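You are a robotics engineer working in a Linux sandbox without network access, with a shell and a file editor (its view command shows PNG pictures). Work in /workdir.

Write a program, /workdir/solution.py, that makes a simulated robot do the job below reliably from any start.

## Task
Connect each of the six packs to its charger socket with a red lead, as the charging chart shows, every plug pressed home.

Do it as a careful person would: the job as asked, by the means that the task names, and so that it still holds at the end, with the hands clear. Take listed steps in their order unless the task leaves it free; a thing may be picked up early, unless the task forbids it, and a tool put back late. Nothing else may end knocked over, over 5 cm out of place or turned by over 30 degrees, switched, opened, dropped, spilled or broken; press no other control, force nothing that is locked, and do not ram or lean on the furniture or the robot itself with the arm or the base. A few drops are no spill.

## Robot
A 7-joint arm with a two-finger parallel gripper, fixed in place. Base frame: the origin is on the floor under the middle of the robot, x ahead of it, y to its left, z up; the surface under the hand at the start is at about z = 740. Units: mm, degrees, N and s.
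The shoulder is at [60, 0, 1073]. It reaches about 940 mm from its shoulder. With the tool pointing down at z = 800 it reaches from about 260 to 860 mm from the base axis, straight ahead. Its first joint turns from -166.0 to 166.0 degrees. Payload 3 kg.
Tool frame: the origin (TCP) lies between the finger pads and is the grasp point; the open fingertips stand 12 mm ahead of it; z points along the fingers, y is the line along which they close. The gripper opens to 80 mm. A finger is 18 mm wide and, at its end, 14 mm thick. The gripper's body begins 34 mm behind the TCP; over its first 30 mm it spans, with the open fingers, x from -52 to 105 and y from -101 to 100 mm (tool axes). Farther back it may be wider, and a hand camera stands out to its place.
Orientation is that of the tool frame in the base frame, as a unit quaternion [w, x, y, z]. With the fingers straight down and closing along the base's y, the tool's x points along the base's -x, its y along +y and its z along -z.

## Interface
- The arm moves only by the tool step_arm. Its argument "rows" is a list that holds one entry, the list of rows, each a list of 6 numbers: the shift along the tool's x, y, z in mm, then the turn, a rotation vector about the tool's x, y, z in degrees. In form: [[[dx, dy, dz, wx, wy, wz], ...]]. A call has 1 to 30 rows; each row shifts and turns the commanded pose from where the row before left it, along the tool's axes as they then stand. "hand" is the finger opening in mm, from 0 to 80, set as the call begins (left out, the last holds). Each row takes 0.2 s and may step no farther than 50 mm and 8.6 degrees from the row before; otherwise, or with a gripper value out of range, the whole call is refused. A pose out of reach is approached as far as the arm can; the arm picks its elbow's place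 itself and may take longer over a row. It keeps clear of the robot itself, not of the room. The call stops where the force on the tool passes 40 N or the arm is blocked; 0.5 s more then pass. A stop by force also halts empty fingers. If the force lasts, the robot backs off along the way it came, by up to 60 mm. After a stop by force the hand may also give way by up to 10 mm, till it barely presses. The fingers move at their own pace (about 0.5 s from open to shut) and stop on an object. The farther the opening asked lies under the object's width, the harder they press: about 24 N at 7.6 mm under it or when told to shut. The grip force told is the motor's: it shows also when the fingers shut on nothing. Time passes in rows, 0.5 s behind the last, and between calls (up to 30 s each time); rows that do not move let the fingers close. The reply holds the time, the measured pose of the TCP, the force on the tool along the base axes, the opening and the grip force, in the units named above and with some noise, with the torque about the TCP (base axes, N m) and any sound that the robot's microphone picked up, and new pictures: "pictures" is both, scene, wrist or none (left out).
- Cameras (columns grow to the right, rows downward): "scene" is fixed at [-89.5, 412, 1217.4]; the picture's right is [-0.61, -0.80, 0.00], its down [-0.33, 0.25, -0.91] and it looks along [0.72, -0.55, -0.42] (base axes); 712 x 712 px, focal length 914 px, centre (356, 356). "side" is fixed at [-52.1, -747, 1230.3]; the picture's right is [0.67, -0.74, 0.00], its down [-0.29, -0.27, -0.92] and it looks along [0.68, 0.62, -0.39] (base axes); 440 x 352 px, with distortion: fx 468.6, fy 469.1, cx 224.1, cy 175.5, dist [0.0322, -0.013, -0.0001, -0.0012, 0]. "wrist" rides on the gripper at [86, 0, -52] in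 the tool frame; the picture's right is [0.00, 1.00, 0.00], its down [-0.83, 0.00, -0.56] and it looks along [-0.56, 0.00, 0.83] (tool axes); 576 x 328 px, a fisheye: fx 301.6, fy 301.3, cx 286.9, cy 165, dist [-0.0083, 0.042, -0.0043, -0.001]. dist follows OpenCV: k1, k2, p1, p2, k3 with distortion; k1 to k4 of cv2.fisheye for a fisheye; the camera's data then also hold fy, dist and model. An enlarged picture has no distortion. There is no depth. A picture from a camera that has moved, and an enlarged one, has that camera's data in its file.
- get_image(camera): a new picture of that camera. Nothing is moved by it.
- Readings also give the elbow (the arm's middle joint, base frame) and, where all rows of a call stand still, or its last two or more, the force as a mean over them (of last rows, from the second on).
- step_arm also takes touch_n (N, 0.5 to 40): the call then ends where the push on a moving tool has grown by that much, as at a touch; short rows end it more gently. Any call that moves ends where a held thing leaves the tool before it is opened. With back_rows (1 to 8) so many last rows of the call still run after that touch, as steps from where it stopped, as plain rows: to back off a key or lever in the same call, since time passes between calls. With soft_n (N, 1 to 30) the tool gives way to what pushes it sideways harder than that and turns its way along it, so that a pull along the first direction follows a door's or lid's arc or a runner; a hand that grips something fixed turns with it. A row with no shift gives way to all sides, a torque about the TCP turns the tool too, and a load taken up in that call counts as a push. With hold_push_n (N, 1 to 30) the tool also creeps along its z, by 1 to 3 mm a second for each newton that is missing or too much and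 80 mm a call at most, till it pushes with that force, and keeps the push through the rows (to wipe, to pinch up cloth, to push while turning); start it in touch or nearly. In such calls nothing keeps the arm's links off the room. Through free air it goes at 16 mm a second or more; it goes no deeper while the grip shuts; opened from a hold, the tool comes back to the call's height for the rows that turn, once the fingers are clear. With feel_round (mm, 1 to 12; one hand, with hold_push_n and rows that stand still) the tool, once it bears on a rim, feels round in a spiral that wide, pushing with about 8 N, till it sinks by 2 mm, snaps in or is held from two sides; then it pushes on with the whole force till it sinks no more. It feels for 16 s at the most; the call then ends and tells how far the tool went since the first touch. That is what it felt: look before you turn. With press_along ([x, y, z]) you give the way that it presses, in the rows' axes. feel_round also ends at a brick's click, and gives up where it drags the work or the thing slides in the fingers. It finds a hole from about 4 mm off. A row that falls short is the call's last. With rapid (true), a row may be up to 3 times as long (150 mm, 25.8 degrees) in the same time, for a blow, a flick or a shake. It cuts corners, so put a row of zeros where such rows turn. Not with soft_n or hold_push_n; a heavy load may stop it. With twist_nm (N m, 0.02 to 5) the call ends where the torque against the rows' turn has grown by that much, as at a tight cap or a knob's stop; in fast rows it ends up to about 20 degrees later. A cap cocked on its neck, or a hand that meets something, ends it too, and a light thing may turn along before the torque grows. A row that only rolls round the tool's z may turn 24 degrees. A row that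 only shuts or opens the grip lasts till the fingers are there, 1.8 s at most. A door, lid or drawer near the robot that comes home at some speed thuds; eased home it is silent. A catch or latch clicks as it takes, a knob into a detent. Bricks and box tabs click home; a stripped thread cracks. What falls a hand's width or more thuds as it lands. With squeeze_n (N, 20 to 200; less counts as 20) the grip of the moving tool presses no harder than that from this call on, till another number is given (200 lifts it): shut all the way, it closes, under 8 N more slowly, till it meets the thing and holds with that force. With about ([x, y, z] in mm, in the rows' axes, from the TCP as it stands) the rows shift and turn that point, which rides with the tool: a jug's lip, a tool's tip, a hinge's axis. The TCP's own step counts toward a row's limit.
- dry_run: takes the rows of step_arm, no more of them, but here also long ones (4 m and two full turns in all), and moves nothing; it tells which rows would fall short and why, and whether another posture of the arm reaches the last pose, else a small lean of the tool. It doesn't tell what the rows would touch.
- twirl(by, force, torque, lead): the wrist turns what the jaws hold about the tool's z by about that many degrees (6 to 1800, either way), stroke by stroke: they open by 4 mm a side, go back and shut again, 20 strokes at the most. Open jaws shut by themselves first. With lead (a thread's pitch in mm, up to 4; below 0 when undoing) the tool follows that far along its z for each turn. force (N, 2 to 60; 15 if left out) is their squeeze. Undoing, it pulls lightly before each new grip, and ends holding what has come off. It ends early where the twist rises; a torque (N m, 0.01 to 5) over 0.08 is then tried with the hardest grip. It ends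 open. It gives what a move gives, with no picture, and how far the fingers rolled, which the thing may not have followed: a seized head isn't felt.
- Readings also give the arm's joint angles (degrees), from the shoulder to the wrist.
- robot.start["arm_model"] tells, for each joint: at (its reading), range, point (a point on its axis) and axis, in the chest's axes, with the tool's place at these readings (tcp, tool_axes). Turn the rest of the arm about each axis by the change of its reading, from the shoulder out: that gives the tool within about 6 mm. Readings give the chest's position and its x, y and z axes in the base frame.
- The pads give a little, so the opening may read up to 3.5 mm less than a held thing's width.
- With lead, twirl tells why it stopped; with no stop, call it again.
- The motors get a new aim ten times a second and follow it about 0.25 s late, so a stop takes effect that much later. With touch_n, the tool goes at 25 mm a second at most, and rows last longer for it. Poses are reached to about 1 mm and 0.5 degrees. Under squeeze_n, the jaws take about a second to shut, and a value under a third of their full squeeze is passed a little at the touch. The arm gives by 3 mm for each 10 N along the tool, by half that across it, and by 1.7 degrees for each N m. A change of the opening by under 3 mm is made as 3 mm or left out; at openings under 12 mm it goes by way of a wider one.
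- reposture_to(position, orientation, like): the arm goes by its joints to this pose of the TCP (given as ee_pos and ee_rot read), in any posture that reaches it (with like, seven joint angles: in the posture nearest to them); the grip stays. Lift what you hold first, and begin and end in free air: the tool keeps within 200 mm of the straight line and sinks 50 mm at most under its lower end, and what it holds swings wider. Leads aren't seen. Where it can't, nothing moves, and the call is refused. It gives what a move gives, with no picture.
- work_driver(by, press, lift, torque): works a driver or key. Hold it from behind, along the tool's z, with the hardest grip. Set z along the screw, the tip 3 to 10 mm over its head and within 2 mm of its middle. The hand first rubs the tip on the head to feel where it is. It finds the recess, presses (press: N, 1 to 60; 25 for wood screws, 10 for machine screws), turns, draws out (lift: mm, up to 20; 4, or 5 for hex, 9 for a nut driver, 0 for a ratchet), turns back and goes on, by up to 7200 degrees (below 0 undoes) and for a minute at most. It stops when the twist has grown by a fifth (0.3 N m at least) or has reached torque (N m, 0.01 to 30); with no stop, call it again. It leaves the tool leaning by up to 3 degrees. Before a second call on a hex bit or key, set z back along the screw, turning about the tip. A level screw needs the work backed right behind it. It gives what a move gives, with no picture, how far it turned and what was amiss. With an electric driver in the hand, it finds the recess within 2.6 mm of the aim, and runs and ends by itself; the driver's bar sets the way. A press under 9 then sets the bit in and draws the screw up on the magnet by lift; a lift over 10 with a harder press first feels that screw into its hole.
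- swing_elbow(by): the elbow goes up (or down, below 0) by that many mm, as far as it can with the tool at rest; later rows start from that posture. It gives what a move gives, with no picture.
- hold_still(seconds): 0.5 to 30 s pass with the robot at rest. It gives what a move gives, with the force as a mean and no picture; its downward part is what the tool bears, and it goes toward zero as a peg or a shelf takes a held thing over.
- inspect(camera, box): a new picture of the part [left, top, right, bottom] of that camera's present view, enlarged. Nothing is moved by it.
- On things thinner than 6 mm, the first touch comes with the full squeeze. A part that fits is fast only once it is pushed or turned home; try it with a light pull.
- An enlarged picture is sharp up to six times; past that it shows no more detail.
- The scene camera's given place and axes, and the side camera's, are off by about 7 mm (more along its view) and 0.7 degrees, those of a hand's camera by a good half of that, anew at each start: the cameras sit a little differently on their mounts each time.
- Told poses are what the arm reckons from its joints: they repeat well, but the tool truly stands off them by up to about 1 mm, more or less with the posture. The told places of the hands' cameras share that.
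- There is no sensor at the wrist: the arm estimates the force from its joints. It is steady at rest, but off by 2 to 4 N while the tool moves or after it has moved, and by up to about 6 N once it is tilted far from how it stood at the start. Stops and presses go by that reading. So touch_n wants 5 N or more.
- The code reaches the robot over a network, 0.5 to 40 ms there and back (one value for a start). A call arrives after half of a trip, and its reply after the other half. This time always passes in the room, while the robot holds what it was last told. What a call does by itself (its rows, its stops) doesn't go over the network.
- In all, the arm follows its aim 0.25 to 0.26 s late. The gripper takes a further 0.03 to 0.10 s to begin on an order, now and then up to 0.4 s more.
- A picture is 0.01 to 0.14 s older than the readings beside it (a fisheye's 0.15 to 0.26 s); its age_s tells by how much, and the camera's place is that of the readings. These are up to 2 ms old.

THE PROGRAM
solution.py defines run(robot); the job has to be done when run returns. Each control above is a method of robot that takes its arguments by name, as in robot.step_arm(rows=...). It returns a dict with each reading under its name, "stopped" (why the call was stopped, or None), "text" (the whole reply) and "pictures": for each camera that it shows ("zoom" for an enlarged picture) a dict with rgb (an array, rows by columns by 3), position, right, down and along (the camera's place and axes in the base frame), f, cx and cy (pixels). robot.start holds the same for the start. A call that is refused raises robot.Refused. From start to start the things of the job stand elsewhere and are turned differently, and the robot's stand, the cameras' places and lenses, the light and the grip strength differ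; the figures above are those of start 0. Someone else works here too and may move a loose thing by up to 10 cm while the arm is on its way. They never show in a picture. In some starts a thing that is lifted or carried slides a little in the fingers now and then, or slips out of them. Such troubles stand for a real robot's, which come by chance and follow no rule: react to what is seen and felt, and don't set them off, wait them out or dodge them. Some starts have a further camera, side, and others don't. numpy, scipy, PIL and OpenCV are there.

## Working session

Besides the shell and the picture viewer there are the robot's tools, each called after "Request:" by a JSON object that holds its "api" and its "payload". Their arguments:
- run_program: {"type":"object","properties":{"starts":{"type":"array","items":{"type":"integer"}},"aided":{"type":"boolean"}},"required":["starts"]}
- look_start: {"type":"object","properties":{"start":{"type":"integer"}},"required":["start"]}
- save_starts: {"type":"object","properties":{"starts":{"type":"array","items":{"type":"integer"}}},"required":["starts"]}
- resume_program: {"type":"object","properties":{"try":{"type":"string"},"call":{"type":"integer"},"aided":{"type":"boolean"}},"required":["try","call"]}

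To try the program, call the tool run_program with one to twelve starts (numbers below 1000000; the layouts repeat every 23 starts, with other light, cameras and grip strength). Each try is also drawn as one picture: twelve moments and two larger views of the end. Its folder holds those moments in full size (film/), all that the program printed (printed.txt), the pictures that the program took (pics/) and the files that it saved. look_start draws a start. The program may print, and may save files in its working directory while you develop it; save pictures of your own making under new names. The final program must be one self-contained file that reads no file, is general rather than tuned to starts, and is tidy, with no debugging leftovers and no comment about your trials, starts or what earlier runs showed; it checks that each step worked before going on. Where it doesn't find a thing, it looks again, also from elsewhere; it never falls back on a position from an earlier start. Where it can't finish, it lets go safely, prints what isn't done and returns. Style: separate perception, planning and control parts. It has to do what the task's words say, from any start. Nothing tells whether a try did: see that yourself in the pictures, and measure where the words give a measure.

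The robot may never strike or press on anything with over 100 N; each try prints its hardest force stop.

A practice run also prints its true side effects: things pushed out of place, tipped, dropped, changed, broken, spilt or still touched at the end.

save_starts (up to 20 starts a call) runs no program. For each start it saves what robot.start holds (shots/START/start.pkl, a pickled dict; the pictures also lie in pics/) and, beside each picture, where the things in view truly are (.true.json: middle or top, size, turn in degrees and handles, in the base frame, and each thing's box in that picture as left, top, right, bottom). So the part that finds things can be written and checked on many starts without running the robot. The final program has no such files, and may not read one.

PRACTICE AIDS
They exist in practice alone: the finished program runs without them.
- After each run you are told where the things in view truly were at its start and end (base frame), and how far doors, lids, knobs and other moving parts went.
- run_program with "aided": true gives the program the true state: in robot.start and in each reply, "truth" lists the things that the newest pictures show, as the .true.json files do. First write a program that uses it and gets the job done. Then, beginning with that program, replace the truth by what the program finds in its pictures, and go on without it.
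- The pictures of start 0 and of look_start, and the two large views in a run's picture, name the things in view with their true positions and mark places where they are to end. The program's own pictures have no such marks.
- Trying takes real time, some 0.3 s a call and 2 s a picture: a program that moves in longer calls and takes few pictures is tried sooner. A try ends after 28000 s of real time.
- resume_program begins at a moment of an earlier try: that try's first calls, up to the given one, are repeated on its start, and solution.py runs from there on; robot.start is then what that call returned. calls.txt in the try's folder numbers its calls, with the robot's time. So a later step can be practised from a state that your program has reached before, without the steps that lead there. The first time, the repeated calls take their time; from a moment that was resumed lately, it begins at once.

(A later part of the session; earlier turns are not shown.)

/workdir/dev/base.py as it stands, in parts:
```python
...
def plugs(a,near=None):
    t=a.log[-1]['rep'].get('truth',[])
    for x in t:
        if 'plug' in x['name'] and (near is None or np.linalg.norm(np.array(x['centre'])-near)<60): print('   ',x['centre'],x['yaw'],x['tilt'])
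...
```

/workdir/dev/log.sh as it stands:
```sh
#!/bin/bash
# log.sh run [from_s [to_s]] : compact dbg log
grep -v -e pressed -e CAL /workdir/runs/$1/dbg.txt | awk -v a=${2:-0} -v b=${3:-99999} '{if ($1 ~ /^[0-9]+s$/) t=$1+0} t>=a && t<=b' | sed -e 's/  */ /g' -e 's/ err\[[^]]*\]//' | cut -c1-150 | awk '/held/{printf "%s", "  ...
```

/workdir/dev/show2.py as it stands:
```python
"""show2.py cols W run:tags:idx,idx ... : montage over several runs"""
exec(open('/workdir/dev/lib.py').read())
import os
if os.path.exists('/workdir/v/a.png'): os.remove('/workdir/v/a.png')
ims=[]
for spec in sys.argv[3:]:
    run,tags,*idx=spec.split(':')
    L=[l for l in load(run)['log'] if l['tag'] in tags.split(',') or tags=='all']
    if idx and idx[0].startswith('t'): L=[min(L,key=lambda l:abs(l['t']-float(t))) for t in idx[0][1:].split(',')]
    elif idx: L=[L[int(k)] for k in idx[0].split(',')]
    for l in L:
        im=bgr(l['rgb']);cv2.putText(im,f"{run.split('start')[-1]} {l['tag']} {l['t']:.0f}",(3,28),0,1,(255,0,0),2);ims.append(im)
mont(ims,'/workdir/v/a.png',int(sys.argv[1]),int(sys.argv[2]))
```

```bash
cd /workdir; dev/log.sh 041_start3 190; dev/log.sh 041_start16; python3 dev/show2.py 5 320 041_start3:take_loose_lead:2,3,4,5,6 041_start16:take_loose_lead:1,2,3,4,5,9,10,11,12,13
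```

```text
202s plug [ 12.5 183.1 5.4] h150 p-1 r0 tilt90
210s pick [ 19.7 181.8 17.4 150.4 0. 12. ] w 16.3 dz-0.2 25.0
243s pick [-197.2 1. 12.4 101.4 0. 0. ] w 3.7 dz-0.1 25.8
270s plug [-200.9 156.8 5. ] h105 p-1 r2 tilt90
277s pick [-198.4 147.6 15.2 105.3 46. 0. ] w 16.2 dz-0.1 24.7 d41
283s TROUBLE in stand_up the arm fell short [-197.8 147.4 56. 89.9 2.5 0.2] 16.2
Not yet: the arm fell short.
295s TROUBLE in take_loose_lead the arm fell short [-86.3 -3.4 329.8 180.5 30.5 -0.7] 80.0
Not yet: the arm fell short.
307s plug [-155.9 158.8 4.9] h102 p-1 r2 tilt90
314s pick [-154. 149.5 15.2 102.1 46. 0. ] w 16.2 dz-0.7 24.9 d42
319s TROUBLE in stand_up the arm fell short [-154.3 148.3 56.3 90.6 2.4 0.3] 16.2
Not yet: the arm fell short.
331s TROUBLE in take_loose_lead the arm fell short [-86.3 -4.8 329. 180.2 30.6 -0.5] 80.0
Not yet: the arm fell short.
342s plug [-148.2 166.8 5.1] h96 p-1 r-0 tilt90
350s pick [-147.1 157.2 15.2 96.3 46. 0. ] w 16.2 dz0.2 25.1 d43
355s TROUBLE in stand_up the arm fell short [-146.4 150.7 56.2 90.3 2.8 -0. ] 16.2
Not yet: the arm fell short.
END p4:-0.6/0 c2:-0.6/0

45s plug [ -2.9 174.8 5.3] h163 p-1 r3 tilt90
52s pick [ -5.2 178.1 17.4 163.3 0. 12. ] w 16.2 dz0.2 22.0
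85s pick [-157. 0.3 12.4 137.2 0. 0. ] w 4.1 dz0.2 22.1
116s pick [-106.1 -15. 14. 274.2 12. 0. ] w 16.1 dz-0.1 22.4
146s pick [-171.9 -0.4 12.4 134.2 0. 0. ] w 3.8 dz-0.1 22.0
176s TROUBLE in pick the fingers did not shut on what they were meant to [-107.8 -32.8 20.2 270.5 -0. 12. ] 0.0
Not yet: the fingers did not shut on what they were meant to.
198s TROUBLE in pick the fingers did not shut on what they were meant to [-94.8 -31.7 22.8 289. 0. -12. ] 0.0
Not yet: the fingers did not shut on what they were meant to.
219s TROUBLE in pick the fingers did not shut on what they were meant to [-106.9 -33.9 20.1 271.3 0. 12. ] 0.0
Not yet: the fingers did not shut on what they were meant to.
240s TROUBLE in pick the fingers did not shut on what they were meant to [-94.7 -38.1 21.9 276.8 0. -0. ] 0.0
Not yet: the fingers did not shut on what they were meant to.
260s pick [-93.3 -3.8 12.4 96.6 0. 0. ] w 4.0 dz-0.2 22.1
290s pick [-180.1 29.4 14. 252.5 12. 0. ] w 16.3 dz0.3 22.0
326s pick [-142.7 45.7 24.5 389.2 0. 0. ] w 9.6 dz0.1 21.8
354s plug [-188.8 56.5 8.9] h101 p15 r2 tilt75
361s pick [-187.4 49. 20. 101.1 33.2 0. ] w 16.2 dz0.3 22.3 d48 d47 d47 d49 d75 d89
408s TROUBLE in plug_into_pack the arm fell short [-155.4 -36.2 242.7 90.1 8.3 0.2] 16.1
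Not yet: the arm fell short.
END Traceback (most recent call last):
  File "/workdir/dev/show2.py", line 10, in <module>
    elif idx: L=[L[int(k)] for k in idx[0].split(',')]
                 ~^^^^^^^^
IndexError: list index out of range
```

View /workdir/v/a.png

```text
The path /workdir/v/a.png does not exist. Please provide a valid path.
```

```bash
cd /workdir; python3 dev/show2.py 5 320 041_start3:take_loose_lead:t235,262,300 041_start16:take_loose_lead:t78,108,140,170,250,283,345 041_start9:take_loose_lead:t970,1100,1430 041_start14:take_loose_lead:t1050,1370
```

```text
(no output)
```

View /workdir/v/a.png

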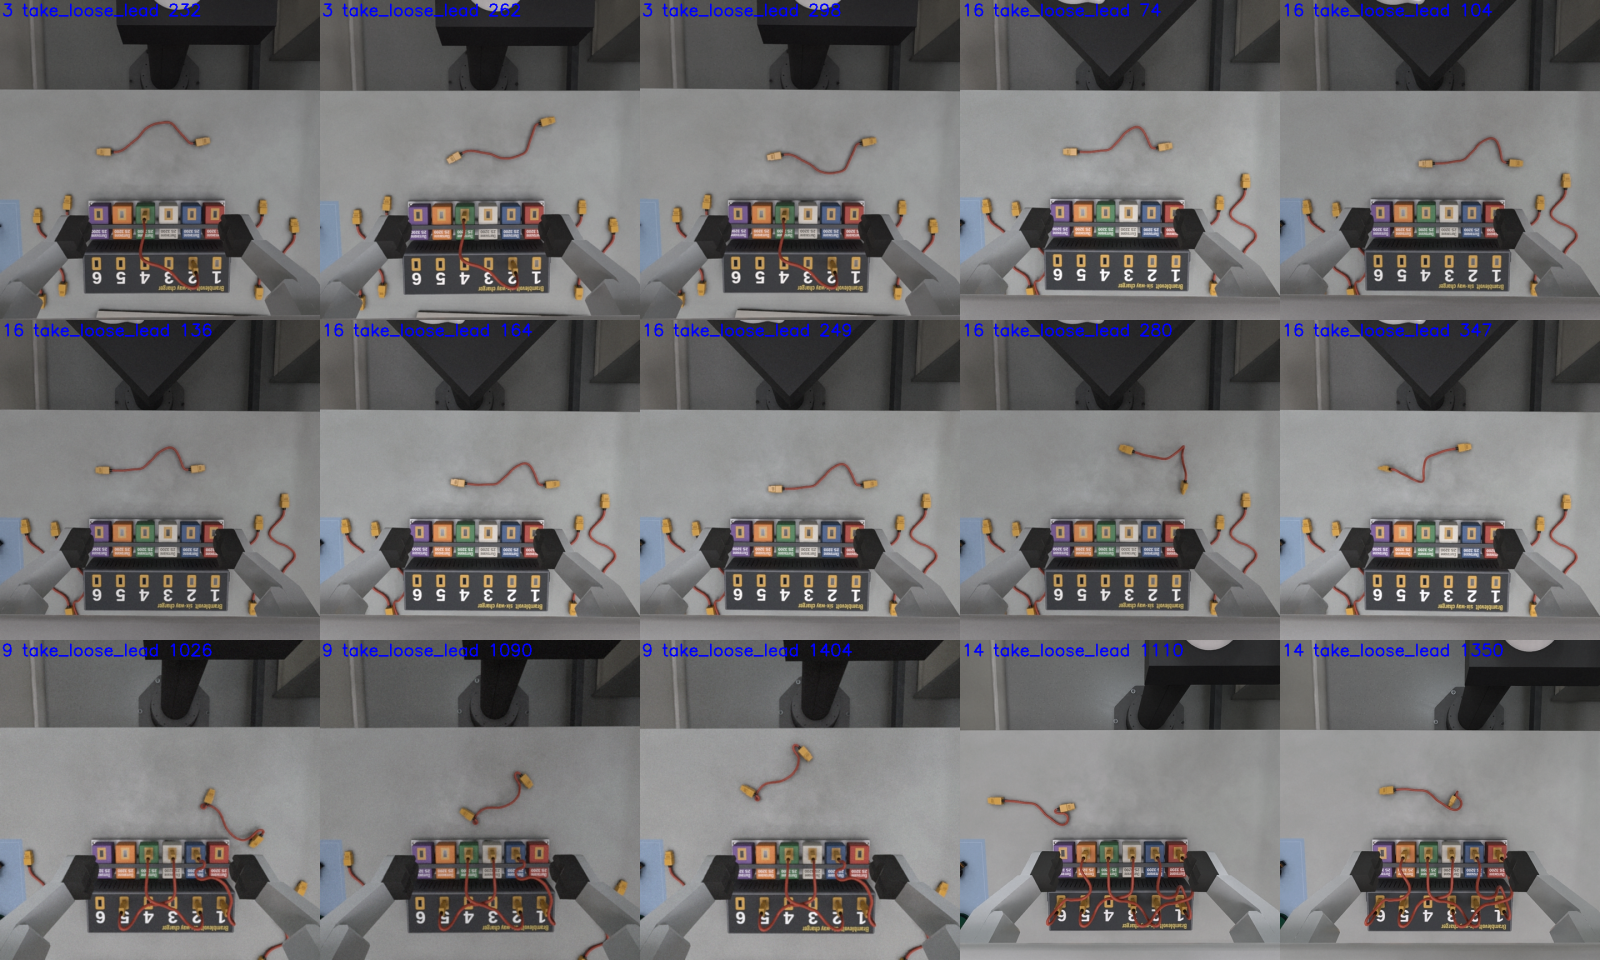

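```bash
cd /workdir; dev/log.sh 041_start9 0 1100 | grep -v ' plug '; dev/log.sh 041_start14 400 1130| grep -v ' plug '
```

```text
41s pick [-62.6 212.1 14. 200.1 12. 0. ] w 16.2 dz0.1 26.4
77s pick [-135.2 -109.4 15.2 268.5 46. 0. ] w 16.0 dz0.3 27.0 d42 d68 d87 d87 peck(0,0)
123s PACK 3 p3:0.2/1
141s pick [-68. 139.8 31.3 149.2 4.8 -12. ] w 16.2 dz0.7 26.8 d52 d80 d84 d86 d87 peck(0,0) peck(0,2.2) peck(0,-2.2)
222s CHARGER 5 p3:0.2/1 c5:0.2/1 ['snap']
240s pick [ 33.7 -249. 14. 179.3 12. 0. ] w 16.2 dz0.9 27.3
279s pick [-144.3 77.4 15.2 92.6 46. 0. ] w 16.0 dz0.3 27.1 d50 d78 d90 d90 peck(0,0)
324s PACK 4 p3:0.2/1 p4:0.2/1 c5:0.2/1
342s pick [ -66.2 -141.6 31.6 220.1 4.6 12. ] w 16.0 dz0.7 26.5 d52 d82 d87 d86 peck(0,0)
392s CHARGER 2 p3:0.2/1 p4:0.2/0 c2:0.2/0 c5:0.2/0 ['snap']
416s pick [ 44.7 191.3 17.4 165.3 0. 12. ] w 16.2 dz0.8 27.2
455s pick [-131.3 -107.9 15.2 270. 46. 0. ] w 16.2 dz0.2 27.1 d47 d53 d90 d90 peck(0,0) peck(0,2.2)
514s PACK 2 p2:0.2/1 p3:0.2/1 p4:0.2/1 c2:0.2/0 c5:0.2/0
531s pick [-80.3 192.4 31.3 153.3 6.9 -12. ] w 16.2 dz-0.5 27.0 d51 d52 d76 d79 d82 d84 d84 d84 d85 peck(0,0)
613s CHARGER 1 p2:0.2/1 p3:0.2/1 p4:0.2/1 c1:0.2/0 c2:0.2/0 c5:0.2/0 ['snap']
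631s pick [ 145. -193.6 12.4 117.7 0. 0. ] w 3.9 dz0.3 26.8
660s pick [-119.2 14.3 12.4 162. 0. 0. ] w 3.9 dz0.1 26.7
686s pick [-216.8 19.1 12.4 212.4 0. 0. ] w 3.6 dz-0.0 26.6
714s pick [-205.3 79.5 14. 185.9 12. 0. ] w 16.2 dz-0.1 27.1
743s pick [-187.5 -2.4 12.4 111.2 0. 0. ] w 3.9 dz-0.0 26.7
777s pick [-206.7 143.5 15.2 102.1 46. 0. ] w 16.0 dz0.3 27.3 d49 d80 d91 d91 peck(0,0)
824s PACK 5 p2:0.2/1 p3:0.2/1 p4:0.2/1 p5:0.2/0 c1:0.2/0 c2:0.2/0 c5:0.2/0
840s pick [ -0. -75. 53.7 90. 0. 0. ] w 17.1 dz3.7 27.5
845s UNPLUGGED ['snap', 'pop'] p2:0.2/1 p3:0.2/1 p4:0.2/1 c1:0.2/0 c2:0.2/0 c5:0.2/0
877s pick [-176.4 55.7 14. 129.3 12. 0. ] w 16.0 dz0.6 27.3
916s pick [-136.8 -108.4 15.2 279.5 46. 0. ] w 16.2 dz0.1 26.8 d42 d89 d89 peck(0,0)
960s PACK 1 p1:0.2/0 p2:0.2/1 p3:0.2/1 p4:0.2/1 c1:0.2/6 c2:0.2/0 c5:0.2/0
976s TROUBLE in pick the fingers came down on something [ 3.9 123.3 63.6 269.5 -0.2 2.1] 29.1
Not yet: the fingers came down on something.
997s TROUBLE in pick the fingers came down on something [ 1. 125.1 66.8 269.9 -0.2 0.2] 29.4
Not yet: the fingers came down on something.
1011s pick [ -0. 125. 53.7 270. 0. 0. ] w 18.2 dz3.1 26.6
1013s TROUBLE in unplug the arm was stopped on its way (stopped in row 6: the force on the tool passed its limit at 54 N (the readings are from after 
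Not yet: the arm was stopped on its way (stopped in row 6: the force on the tool passed its limit at 54 N (the readings are from after the stop); the 
1033s pick [-109.1 106.6 14. 166.6 12. 0. ] w 17.4 dz-0.0 26.6
1071s pick [-183.8 -2.7 12.4 150.6 0. 0. ] w 3.9 dz-0.0 26.8

427s pick [-134.8 -108.1 15.2 268.1 46. 0. ] w 16.1 dz0.0 29.1 d42 d90 d89 peck(0,0)
466s PACK 2 p2:0.3/0 p3:0.3/1 p4:0.3/1 c2:0.4/2 c5:0.4/2
484s pick [-67.1 190. 31.2 147.6 5.7 -12. ] w 15.9 dz1.1 28.6 d42
492s TROUBLE in stand_up the arm fell short [-118.2 155.1 71.7 147.7 -17.7 0.3] 15.9
Not yet: the arm fell short.
519s pick [-97.5 155.8 31.8 169.1 2.5 -12. ] w 16.1 dz0.5 28.6 d51 d84 d86 d86 peck(0,0)
566s CHARGER 1 p2:0.3/1 p3:0.3/1 p4:0.3/1 c1:0.4/2 c2:0.4/2 c5:0.4/2 ['snap']
589s pick [ 50. -322.1 12.4 200.9 0. 0. ] w 16.1 dz-0.5 28.9
628s pick [-141.8 79.8 15.2 92.4 46. 0. ] w 16.1 dz0.3 28.6 d41 d90 d90 peck(0,0)
668s PACK 5 p2:0.3/1 p3:0.3/1 p4:0.3/1 p5:0.3/1 c1:0.4/2 c2:0.4/2 c5:0.4/1
685s pick [ -64.9 -192.2 31.2 220.2 5.3 12. ] w 16.1 dz-0.0 29.4 d55 d61 d90 d90 d90 peck(0,0)
736s CHARGER 6 p2:0.3/1 p3:0.3/1 p4:0.3/1 p5:0.3/0 c1:0.4/2 c2:0.4/2 c5:0.4/1 ['snap']
751s pick [-20.3 310.5 14. 194.5 12. 0. ] w 16.1 dz0.5 28.5
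786s pick [-134.7 -109.3 15.2 268.3 46. 0. ] w 16.1 dz0.1 28.9 d41 d90 d90 peck(0,0)
826s PACK 1 p1:0.3/0 p2:0.3/1 p3:0.3/1 p4:0.3/1 p5:0.3/0 c1:0.4/3 c2:0.4/2 c5:0.4/1
844s pick [-61. 241. 31.9 138.8 4.4 -12. ] w 16.1 dz0.3 29.4 d50 d90 d91 peck(0,0)
888s CHARGER 3 p1:0.3/1 p2:0.3/1 p3:0.3/1 p4:0.3/1 p5:0.3/0 c1:0.4/3 c2:0.4/3 c3:0.4/0 c5:0.4/1 ['snap']
932s TROUBLE in fetch_lead no loose lead is found [ 81.4 400. 280.9 180.1 30. -0. ] 80.0
Not yet: no loose lead is found.
954s pick [ -6.2 -176.4 17.4 196.2 0. -12. ] w 16.3 dz0.2 28.7
992s pick [-127.5 95.2 15.2 81.6 46. 0. ] w 16.1 dz0.1 29.2 d42 d42 d87 d87 peck(0,0)
1040s PACK 6 p1:0.3/1 p2:0.3/1 p3:0.3/1 p4:0.3/1 p6:0.3/1 c1:0.4/3 c2:0.4/3 c3:0.4/0 c5:0.4/1
1058s TROUBLE in pick the fingers came down on something [ 0.4 -126.2 63.8 90. 0. -1.1] 28.5
Not yet: the fingers came down on something.
1094s pick [ -0. -125. 53.7 90. 0. 0. ] w 18.4 dz3.1 28.5
1096s TROUBLE in unplug the arm fell short [ -0.5 -124.1 64.6 89.9 0.2 1.2] 16.1
Not yet: the arm fell short.
1124s pick [ -95.1 -131.4 19.6 100.1 34.9 0. ] w 16.1 dz-0.0 29.1 d40
```

```bash
cd /workdir
python3 dev/show2.py 4 400 041_start9:pack:t824 041_start9:find_free_end:t828,964 041_start9:pack:t960 041_start14:take_loose_lead:t980 041_start14:pack:t1040 041_start14:find_free_end:t1044,1047; grep -A3 "PACK 6" runs/041_start14/dbg.txt
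```

```text
1040s PACK 6  p1:0.3/1 p2:0.3/1 p3:0.3/1 p4:0.3/1 p6:0.3/1 c1:0.4/3 c2:0.4/3 c3:0.4/0 c5:0.4/1
1049s plug [ -87.4 -196.1   17. ] h-138 p35 r74 err[-1.3  0.1  1. ] tilt56
1058s TROUBLE in pick the fingers came down on something [   0.4 -126.2   63.8   90.     0.    -1.1] 28.5
Not yet: the fingers came down on something.
--
1169s PACK 6  p1:0.3/1 p2:0.3/1 p3:0.3/1 p4:0.3/1 p6:0.3/1 c1:0.4/3 c2:0.4/3 c3:0.4/0 c5:0.4/1
1174s pick [  -0.  -125.    53.7   90.     0.     0. ] w 16.3 dz1.0 28.6
1179s UNPLUGGED ['snap', 'pop']  p1:0.3/1 p2:0.3/1 p3:0.3/1 p4:0.3/1 c1:0.4/3 c2:0.4/3 c3:0.4/0 c5:0.4/1
1213s pick [-145.9    0.9   12.4   96.2    0.     0. ] w 3.9 dz0.6 28.8
```

View /workdir/v/a.png

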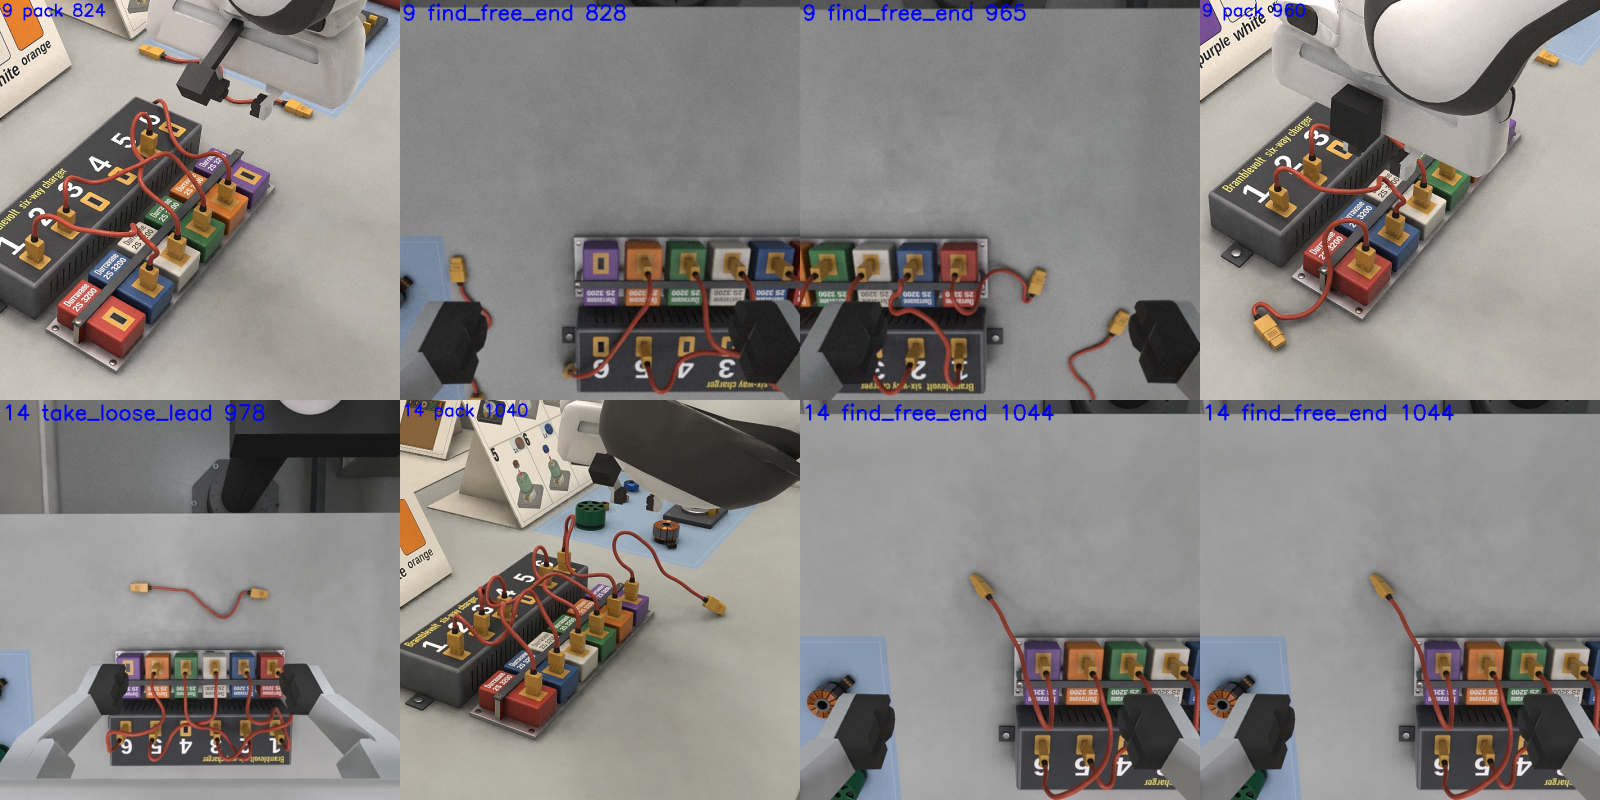

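```bash
cd /workdir; ls; wc -l src/*.py; cat src/a_head.py src/b_view.py src/c_station.py
```

```text
__pycache__
dev
pics
runs
shots
solution.py
src
start0
v
  150 src/a_head.py
   90 src/b_view.py
   98 src/c_station.py
  277 src/d_plugs.py
   50 src/e_chart.py
   90 src/f_cables.py
  231 src/g_plan.py
  106 src/h_arm.py
  251 src/i_skills.py
  110 src/j_job.py
 1453 total
"""Connect six battery packs to their charger sockets, as the charging chart shows.

The plugs lie flat and the sockets face up.  So each plug is gripped across its
width, swivelled upright in the fingers against the front of a pack, measured in
the hand and pressed into its socket.

Lengths are in mm and angles in degrees.  After the survey everything is told in
the station frame: origin on the table under the middle of the row of pack
sockets, x towards the charger, y to the left, z up.  A tool pose is a position,
a heading (the way the tool's x, and so its camera, points) and a tilt (by which
the fingers point towards the heading).
"""
import itertools
from collections import Counter
from dataclasses import dataclass

import cv2
import numpy as np
from scipy import ndimage
from scipy.optimize import least_squares, linear_sum_assignment
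from scipy.spatial.transform import Rotation

# ---------------------------------------------------------------------------
# Shapes of the things and of the hand
# ---------------------------------------------------------------------------

TABLE_GUESS = 740.0
PITCH = 50.0
ROW_GAP = 97.3
PACK_TOP = 33.0
CHARGER_TOP = 51.0
PACK_FRONT = -17.0
CHARGER_BACK = 165.0
SOCKET_RIM = (16.1, 8.8)
# Lowest and highest corners of the packs, their strap, their plate, the charger, its feet and the chart.
STATION_BOXES = [((PACK_FRONT, -146, 0), (57, 146, PACK_TOP)), ((21, -160, 0), (31, 160, 40)),
                 ((-26, -163, 0), (66, 163, 4)), ((76, -153, 0), (CHARGER_BACK, 153, CHARGER_TOP)),
                 ((108, -178, 0), (137, 178, 7)), ((275, -700, 0), (500, 400, 0.5))]
WORK_REACH = (330.0, 520.0)

# A plug's frame has its origin at the tip, x out of the nose and y across the width.
# Its parts: from x, to x, width, thickness, chamfer of the +y side, radius of the edges.
PLUG_PARTS = ((-9.0, 0.0, 13.6, 6.6, 1.4, 1.0),
              (-19.0, -7.1, 15.7, 7.4, 1.9, 0.0),
              (-32.2, -16.5, 16.8, 9.6, 0.0, 1.2))
PLUG_LENGTH, PLUG_WIDTH, PLUG_THICKNESS = 32.2, 17.0, 10.0
BOOT_END, BOOT_RADIUS = 38.7, 3.9
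CABLE_RADIUS = 2.4
CABLE_LENGTH = 215.0
GRIP_BEHIND_TIP = 24.5
HOME_DEPTH = 8.3

CAMERA_AT = np.array([86.0, 0.0, -52.0])
CAMERA_ALONG = np.array([-0.562, 0.0, 0.827])
SHOULDER = np.array([60.0, 0.0, 1073.0])
TRAVEL_HEIGHT = 175.0
STEEPEST_TILT = 46.0
GIVE = 0.35  # mm by which the arm gives for each newton
MOST_TROUBLES = 20
UP = np.array([0.0, 0.0, 1.0])


class Trouble(Exception):
    """A step did not work."""


# ---------------------------------------------------------------------------
# Geometry
# ---------------------------------------------------------------------------

def vec(*values):
    return np.array(values, float)


def unit(v):
    return v / (np.linalg.norm(v, axis=-1, keepdims=True) + 1e-12)


def turn(rotvec):
    return Rotation.from_rotvec(rotvec, degrees=True).as_matrix()


def towards(heading):
    return vec(np.cos(np.radians(heading)), np.sin(np.radians(heading)), 0)


def heading_of(v):
    return float(np.degrees(np.arctan2(v[1], v[0])))


def nearest_turn(angle, to):
    """The angle, give or take whole turns, that lies nearest to another."""
    return angle + 360 * round((to - angle) / 360)


def box_distance(points, boxes):
    """How far each point lies from the nearest box; below zero inside it."""
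    low, high = np.moveaxis(np.array(boxes, float), 1, 0)
    beyond = np.maximum(low - points[..., None, :], points[..., None, :] - high)
    return (np.linalg.norm(np.maximum(beyond, 0), axis=-1) + np.minimum(beyond.max(-1), 0)).min(-1)


def tool_axes(heading, tilt=0.0, lean=0.0):
    return Rotation.from_euler("ZYX", [heading, -tilt, 180 + lean], degrees=True).as_matrix()


def pose_at(place, heading, tilt=0.0, lean=0.0):
    return vec(*place, heading, tilt, lean)


def raised(pose, by):
    return pose + vec(0, 0, by, 0, 0, 0)


def at_level(pose, z):
    return raised(pose, z - pose[2])


@dataclass
class Frame:
    """A place and three axes (the columns of a matrix)."""
    origin: np.ndarray
    axes: np.ndarray

    def outward(self, points):
        return np.asarray(points, float) @ self.axes.T + self.origin

    def inward(self, points):
        return (np.asarray(points, float) - self.origin) @ self.axes

    def carry(self, inner):
        return Frame(self.outward(inner.origin), self.axes @ inner.axes)

    def relative(self, outer):
        return Frame(self.inward(outer.origin), self.axes.T @ outer.axes)


def level_frame(x, y, z, heading):
    return Frame(vec(x, y, z), turn([0, 0, heading]))


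def tool_frame(pose):
    return Frame(pose[:3], tool_axes(*pose[3:]))


def nominal_sockets():
    """The six pack sockets and the six charger sockets, each row from the left."""
    return np.array([[x, (2.5 - k) * PITCH, z]
                     for x, z in ((0, PACK_TOP), (ROW_GAP, CHARGER_TOP)) for k in range(6)])


# ---------------------------------------------------------------------------
# Perception: pictures
# ---------------------------------------------------------------------------

@dataclass
class View:
    """An enlarged picture of the hand camera, with the tool's pose as it was taken."""
    rgb: np.ndarray
    tool: Frame
    told: Frame
    focal: float
    centre: np.ndarray
    mount: np.ndarray

    def camera(self, mount=None):
        """The camera's pose, put right by the measured error of its mount."""
        mount = self.mount if mount is None else mount
        return self.tool.carry(Frame(self.told.origin + mount[:3], turn(mount[3:]) @ self.told.axes))

    def project(self, points, mount=None):
        local = self.camera(mount).inward(points)
        return local[..., :2] / np.maximum(local[..., 2:], 1.0) * self.focal + self.centre

    def rays(self, pixels):
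        flat = (np.asarray(pixels, float) - self.centre) / self.focal
        return np.concatenate([flat, np.ones_like(flat[..., :1])], -1) @ self.camera().axes.T

    def at_height(self, pixels, z):
        eye, rays = self.camera().origin, self.rays(pixels)
        return eye + rays * (z - eye[2]) / np.minimum(rays[..., 2:], -1e-3)

    def shows(self, pixels, margin=0):
        size = np.array(self.rgb.shape[1::-1])
        return ((pixels >= margin) & (pixels <= size - 1 - margin)).all(-1)

    def colours(self, points):
        return sample(self.rgb, self.project(points))


def sample(image, pixels):
    """The image's values at pixel positions of any shape; zero outside it."""
    flat = np.asarray(pixels, np.float32).reshape(-1, 2)
    padded = np.zeros((-(-len(flat) // 1024) * 1024, 2), np.float32)
    padded[:len(flat)] = flat
    values = cv2.remap(image, padded.reshape(-1, 1024, 2), None, cv2.INTER_LINEAR)
    return values.reshape((-1,) + image.shape[2:])[:len(flat)].reshape(
        np.shape(pixels)[:-1] + image.shape[2:])


def ramp(values, low, high):
    return np.clip((values - low) / (high - low), 0, 1)


def white_balance(rgb):
    """Gains that make the table, which fills most of an overview, grey."""
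    pixels = rgb.reshape(-1, 3).astype(np.float32)
    top = pixels.max(1)
    grey = pixels[(top > 70) & (top < 245) & (top - pixels.min(1) < 0.25 * top)]
    if len(grey) < 1000:
        return np.ones(3, np.float32)
    return np.median(grey.mean(1, keepdims=True) / grey, axis=0).astype(np.float32)


def hue_saturation(rgb):
    hsv = cv2.cvtColor(np.asarray(rgb, np.float32).reshape(-1, 1, 3), cv2.COLOR_RGB2HSV)
    hsv = hsv.reshape(np.shape(rgb))
    return (hsv[..., 0] + 60) % 360 - 60, hsv[..., 1] * hsv[..., 2] / (hsv[..., 2] + 8)


def yellowness(rgb):
    hue, saturation = hue_saturation(rgb)
    return (ramp(hue, 20, 29) * ramp(hue, 58, 50) * ramp(saturation, 0.25, 0.5)).astype(np.float32)


def redness(rgb):
    hue, saturation = hue_saturation(rgb)
    return (ramp(hue, -25, -15) * ramp(hue, 22, 15) * ramp(saturation, 0.25, 0.5)).astype(np.float32)


def blobs(mask, least):
    """The pixels (column, row) of each connected part of a mask."""
    labels, _ = ndimage.label(mask)
    found = []
    for number, window in enumerate(ndimage.find_objects(labels), 1):
        rows, columns = np.nonzero(labels[window] == number)
        if len(rows) >= least:
            found.append(np.stack([columns + window[1].start, rows + window[0].start], 1).astype(float))
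    return found


# ---------------------------------------------------------------------------
# Perception: the sockets
# ---------------------------------------------------------------------------

def find_station(view, table):
    """The station's frame, from the two rows of yellow socket frames; None if not in view."""
    marks = np.array([part.mean(0) for part in blobs(yellowness(view.rgb) > 0.4, 25)])
    if len(marks) < 8:
        return None
    on_packs = view.at_height(marks, table + PACK_TOP)[:, :2]
    on_charger = view.at_height(marks, table + CHARGER_TOP)[:, :2]
    sockets = nominal_sockets()
    best, best_score = None, 7.0
    for a, b in itertools.permutations(on_charger, 2):
        span = np.linalg.norm(a - b)
        steps = round(span / PITCH)
        heading = heading_of(a - b) - 90
        if not 2 <= steps <= 5 or abs(span / steps - PITCH) > 3 or towards(heading)[:2] @ unit(a + b) < 0:
            continue
        axes = turn([0, 0, heading])
        for first in range(6, 12 - steps):
            middle = axes @ (sockets[first] + sockets[first + steps]) / 2
            frame = Frame(vec(*((a + b) / 2 - middle[:2]), table), axes)
            expected = frame.outward(sockets)[:, None, :2]
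            misses = np.r_[np.linalg.norm(expected[:6] - on_packs, axis=2).min(1),
                           np.linalg.norm(expected[6:] - on_charger, axis=2).min(1)]
            score = np.clip(1 - (misses / 12) ** 2, 0, 1).sum()
            if score > best_score:
                best, best_score = frame, score
    return best


def measure_socket(view, place, axes, reach):
    """The pixel of a socket's middle, from the edges of its rim; None if they are not clear."""
    grid = np.arange(-140, 141) / 10
    points = place + grid[:, None, None] * axes[:, 0] + grid[None, :, None] * axes[:, 1]
    if not view.shows(view.project(points[::280, ::280])).all():
        return None
    colours = view.colours(points)
    warm = colours[..., 0] - colours[..., 2]
    profiles = warm[:, abs(grid) < 2.5].mean(1), warm[abs(grid) < 5].mean(0)
    middle = []
    for profile, size in zip(profiles, SOCKET_RIM):
        slope = ndimage.gaussian_filter1d(profile, 3, order=1)
        apart = round(size * 5)
        shifts = np.nonzero(abs(grid) <= reach)[0]
        centre = shifts[np.argmax(np.minimum(-slope[shifts - apart], slope[shifts + apart]))]
        edges = []
        for side in (-1, 1):
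            window = slice(centre + side * apart - 10, centre + side * apart + 11)
            weight = np.clip(side * slope[window], 0, None) ** 2
            if weight.max() < 1:
                return None
            edges.append(weight @ grid[window] / weight.sum())
        if abs(edges[1] - edges[0] - size) > 0.7:
            return None
        middle.append(np.mean(edges))
    return view.project(place + axes[:, :2] @ middle)


def calibrate(views, station):
    """Fit the station's frame, the rows' places in it and the error of the camera's mount."""
    def unpack(x):
        frame = station.carry(level_frame(*x[6:10]))
        sockets = nominal_sockets()
        middle = sockets[6:].mean(0)
        sockets[6:] = level_frame(*(middle + x[10:13]), x[13]).outward(sockets[6:] - middle)
        return x[:6], frame, sockets

    def misses(x, seen):
        mount, frame, sockets = unpack(x)
        places = frame.outward(sockets)
        out = [x[:3] / 30, x[3:6] / 3, x[10:14] / 3]
        for view, numbers, pixels in seen:
            distance = np.linalg.norm(places[numbers] - view.camera().origin, axis=1, keepdims=True)
            out.append(((view.project(places[numbers], mount) - pixels) * distance / view.focal).ravel())
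        return np.concatenate(out)

    x = np.r_[views[0].mount, np.zeros(8)]
    for reach in (4.5, 4.5, 3, 1.5):
        mount, frame, sockets = unpack(x)
        seen = []
        for view in views:
            view.mount = mount
            found = {k: measure_socket(view, place, frame.axes, reach)
                     for k, place in enumerate(frame.outward(sockets))}
            numbers = [k for k in found if found[k] is not None]
            if numbers:
                seen.append((view, numbers, np.array([found[k] for k in numbers])))
        if not seen:
            return None
        fit = least_squares(misses, x, args=(seen,), loss="soft_l1", f_scale=0.3)
        x = fit.x
    if sum(len(numbers) >= 3 for _, numbers, _ in seen) < len(views) - 1 or np.median(abs(fit.fun)) > 0.5:
        return None
    return unpack(x)
```

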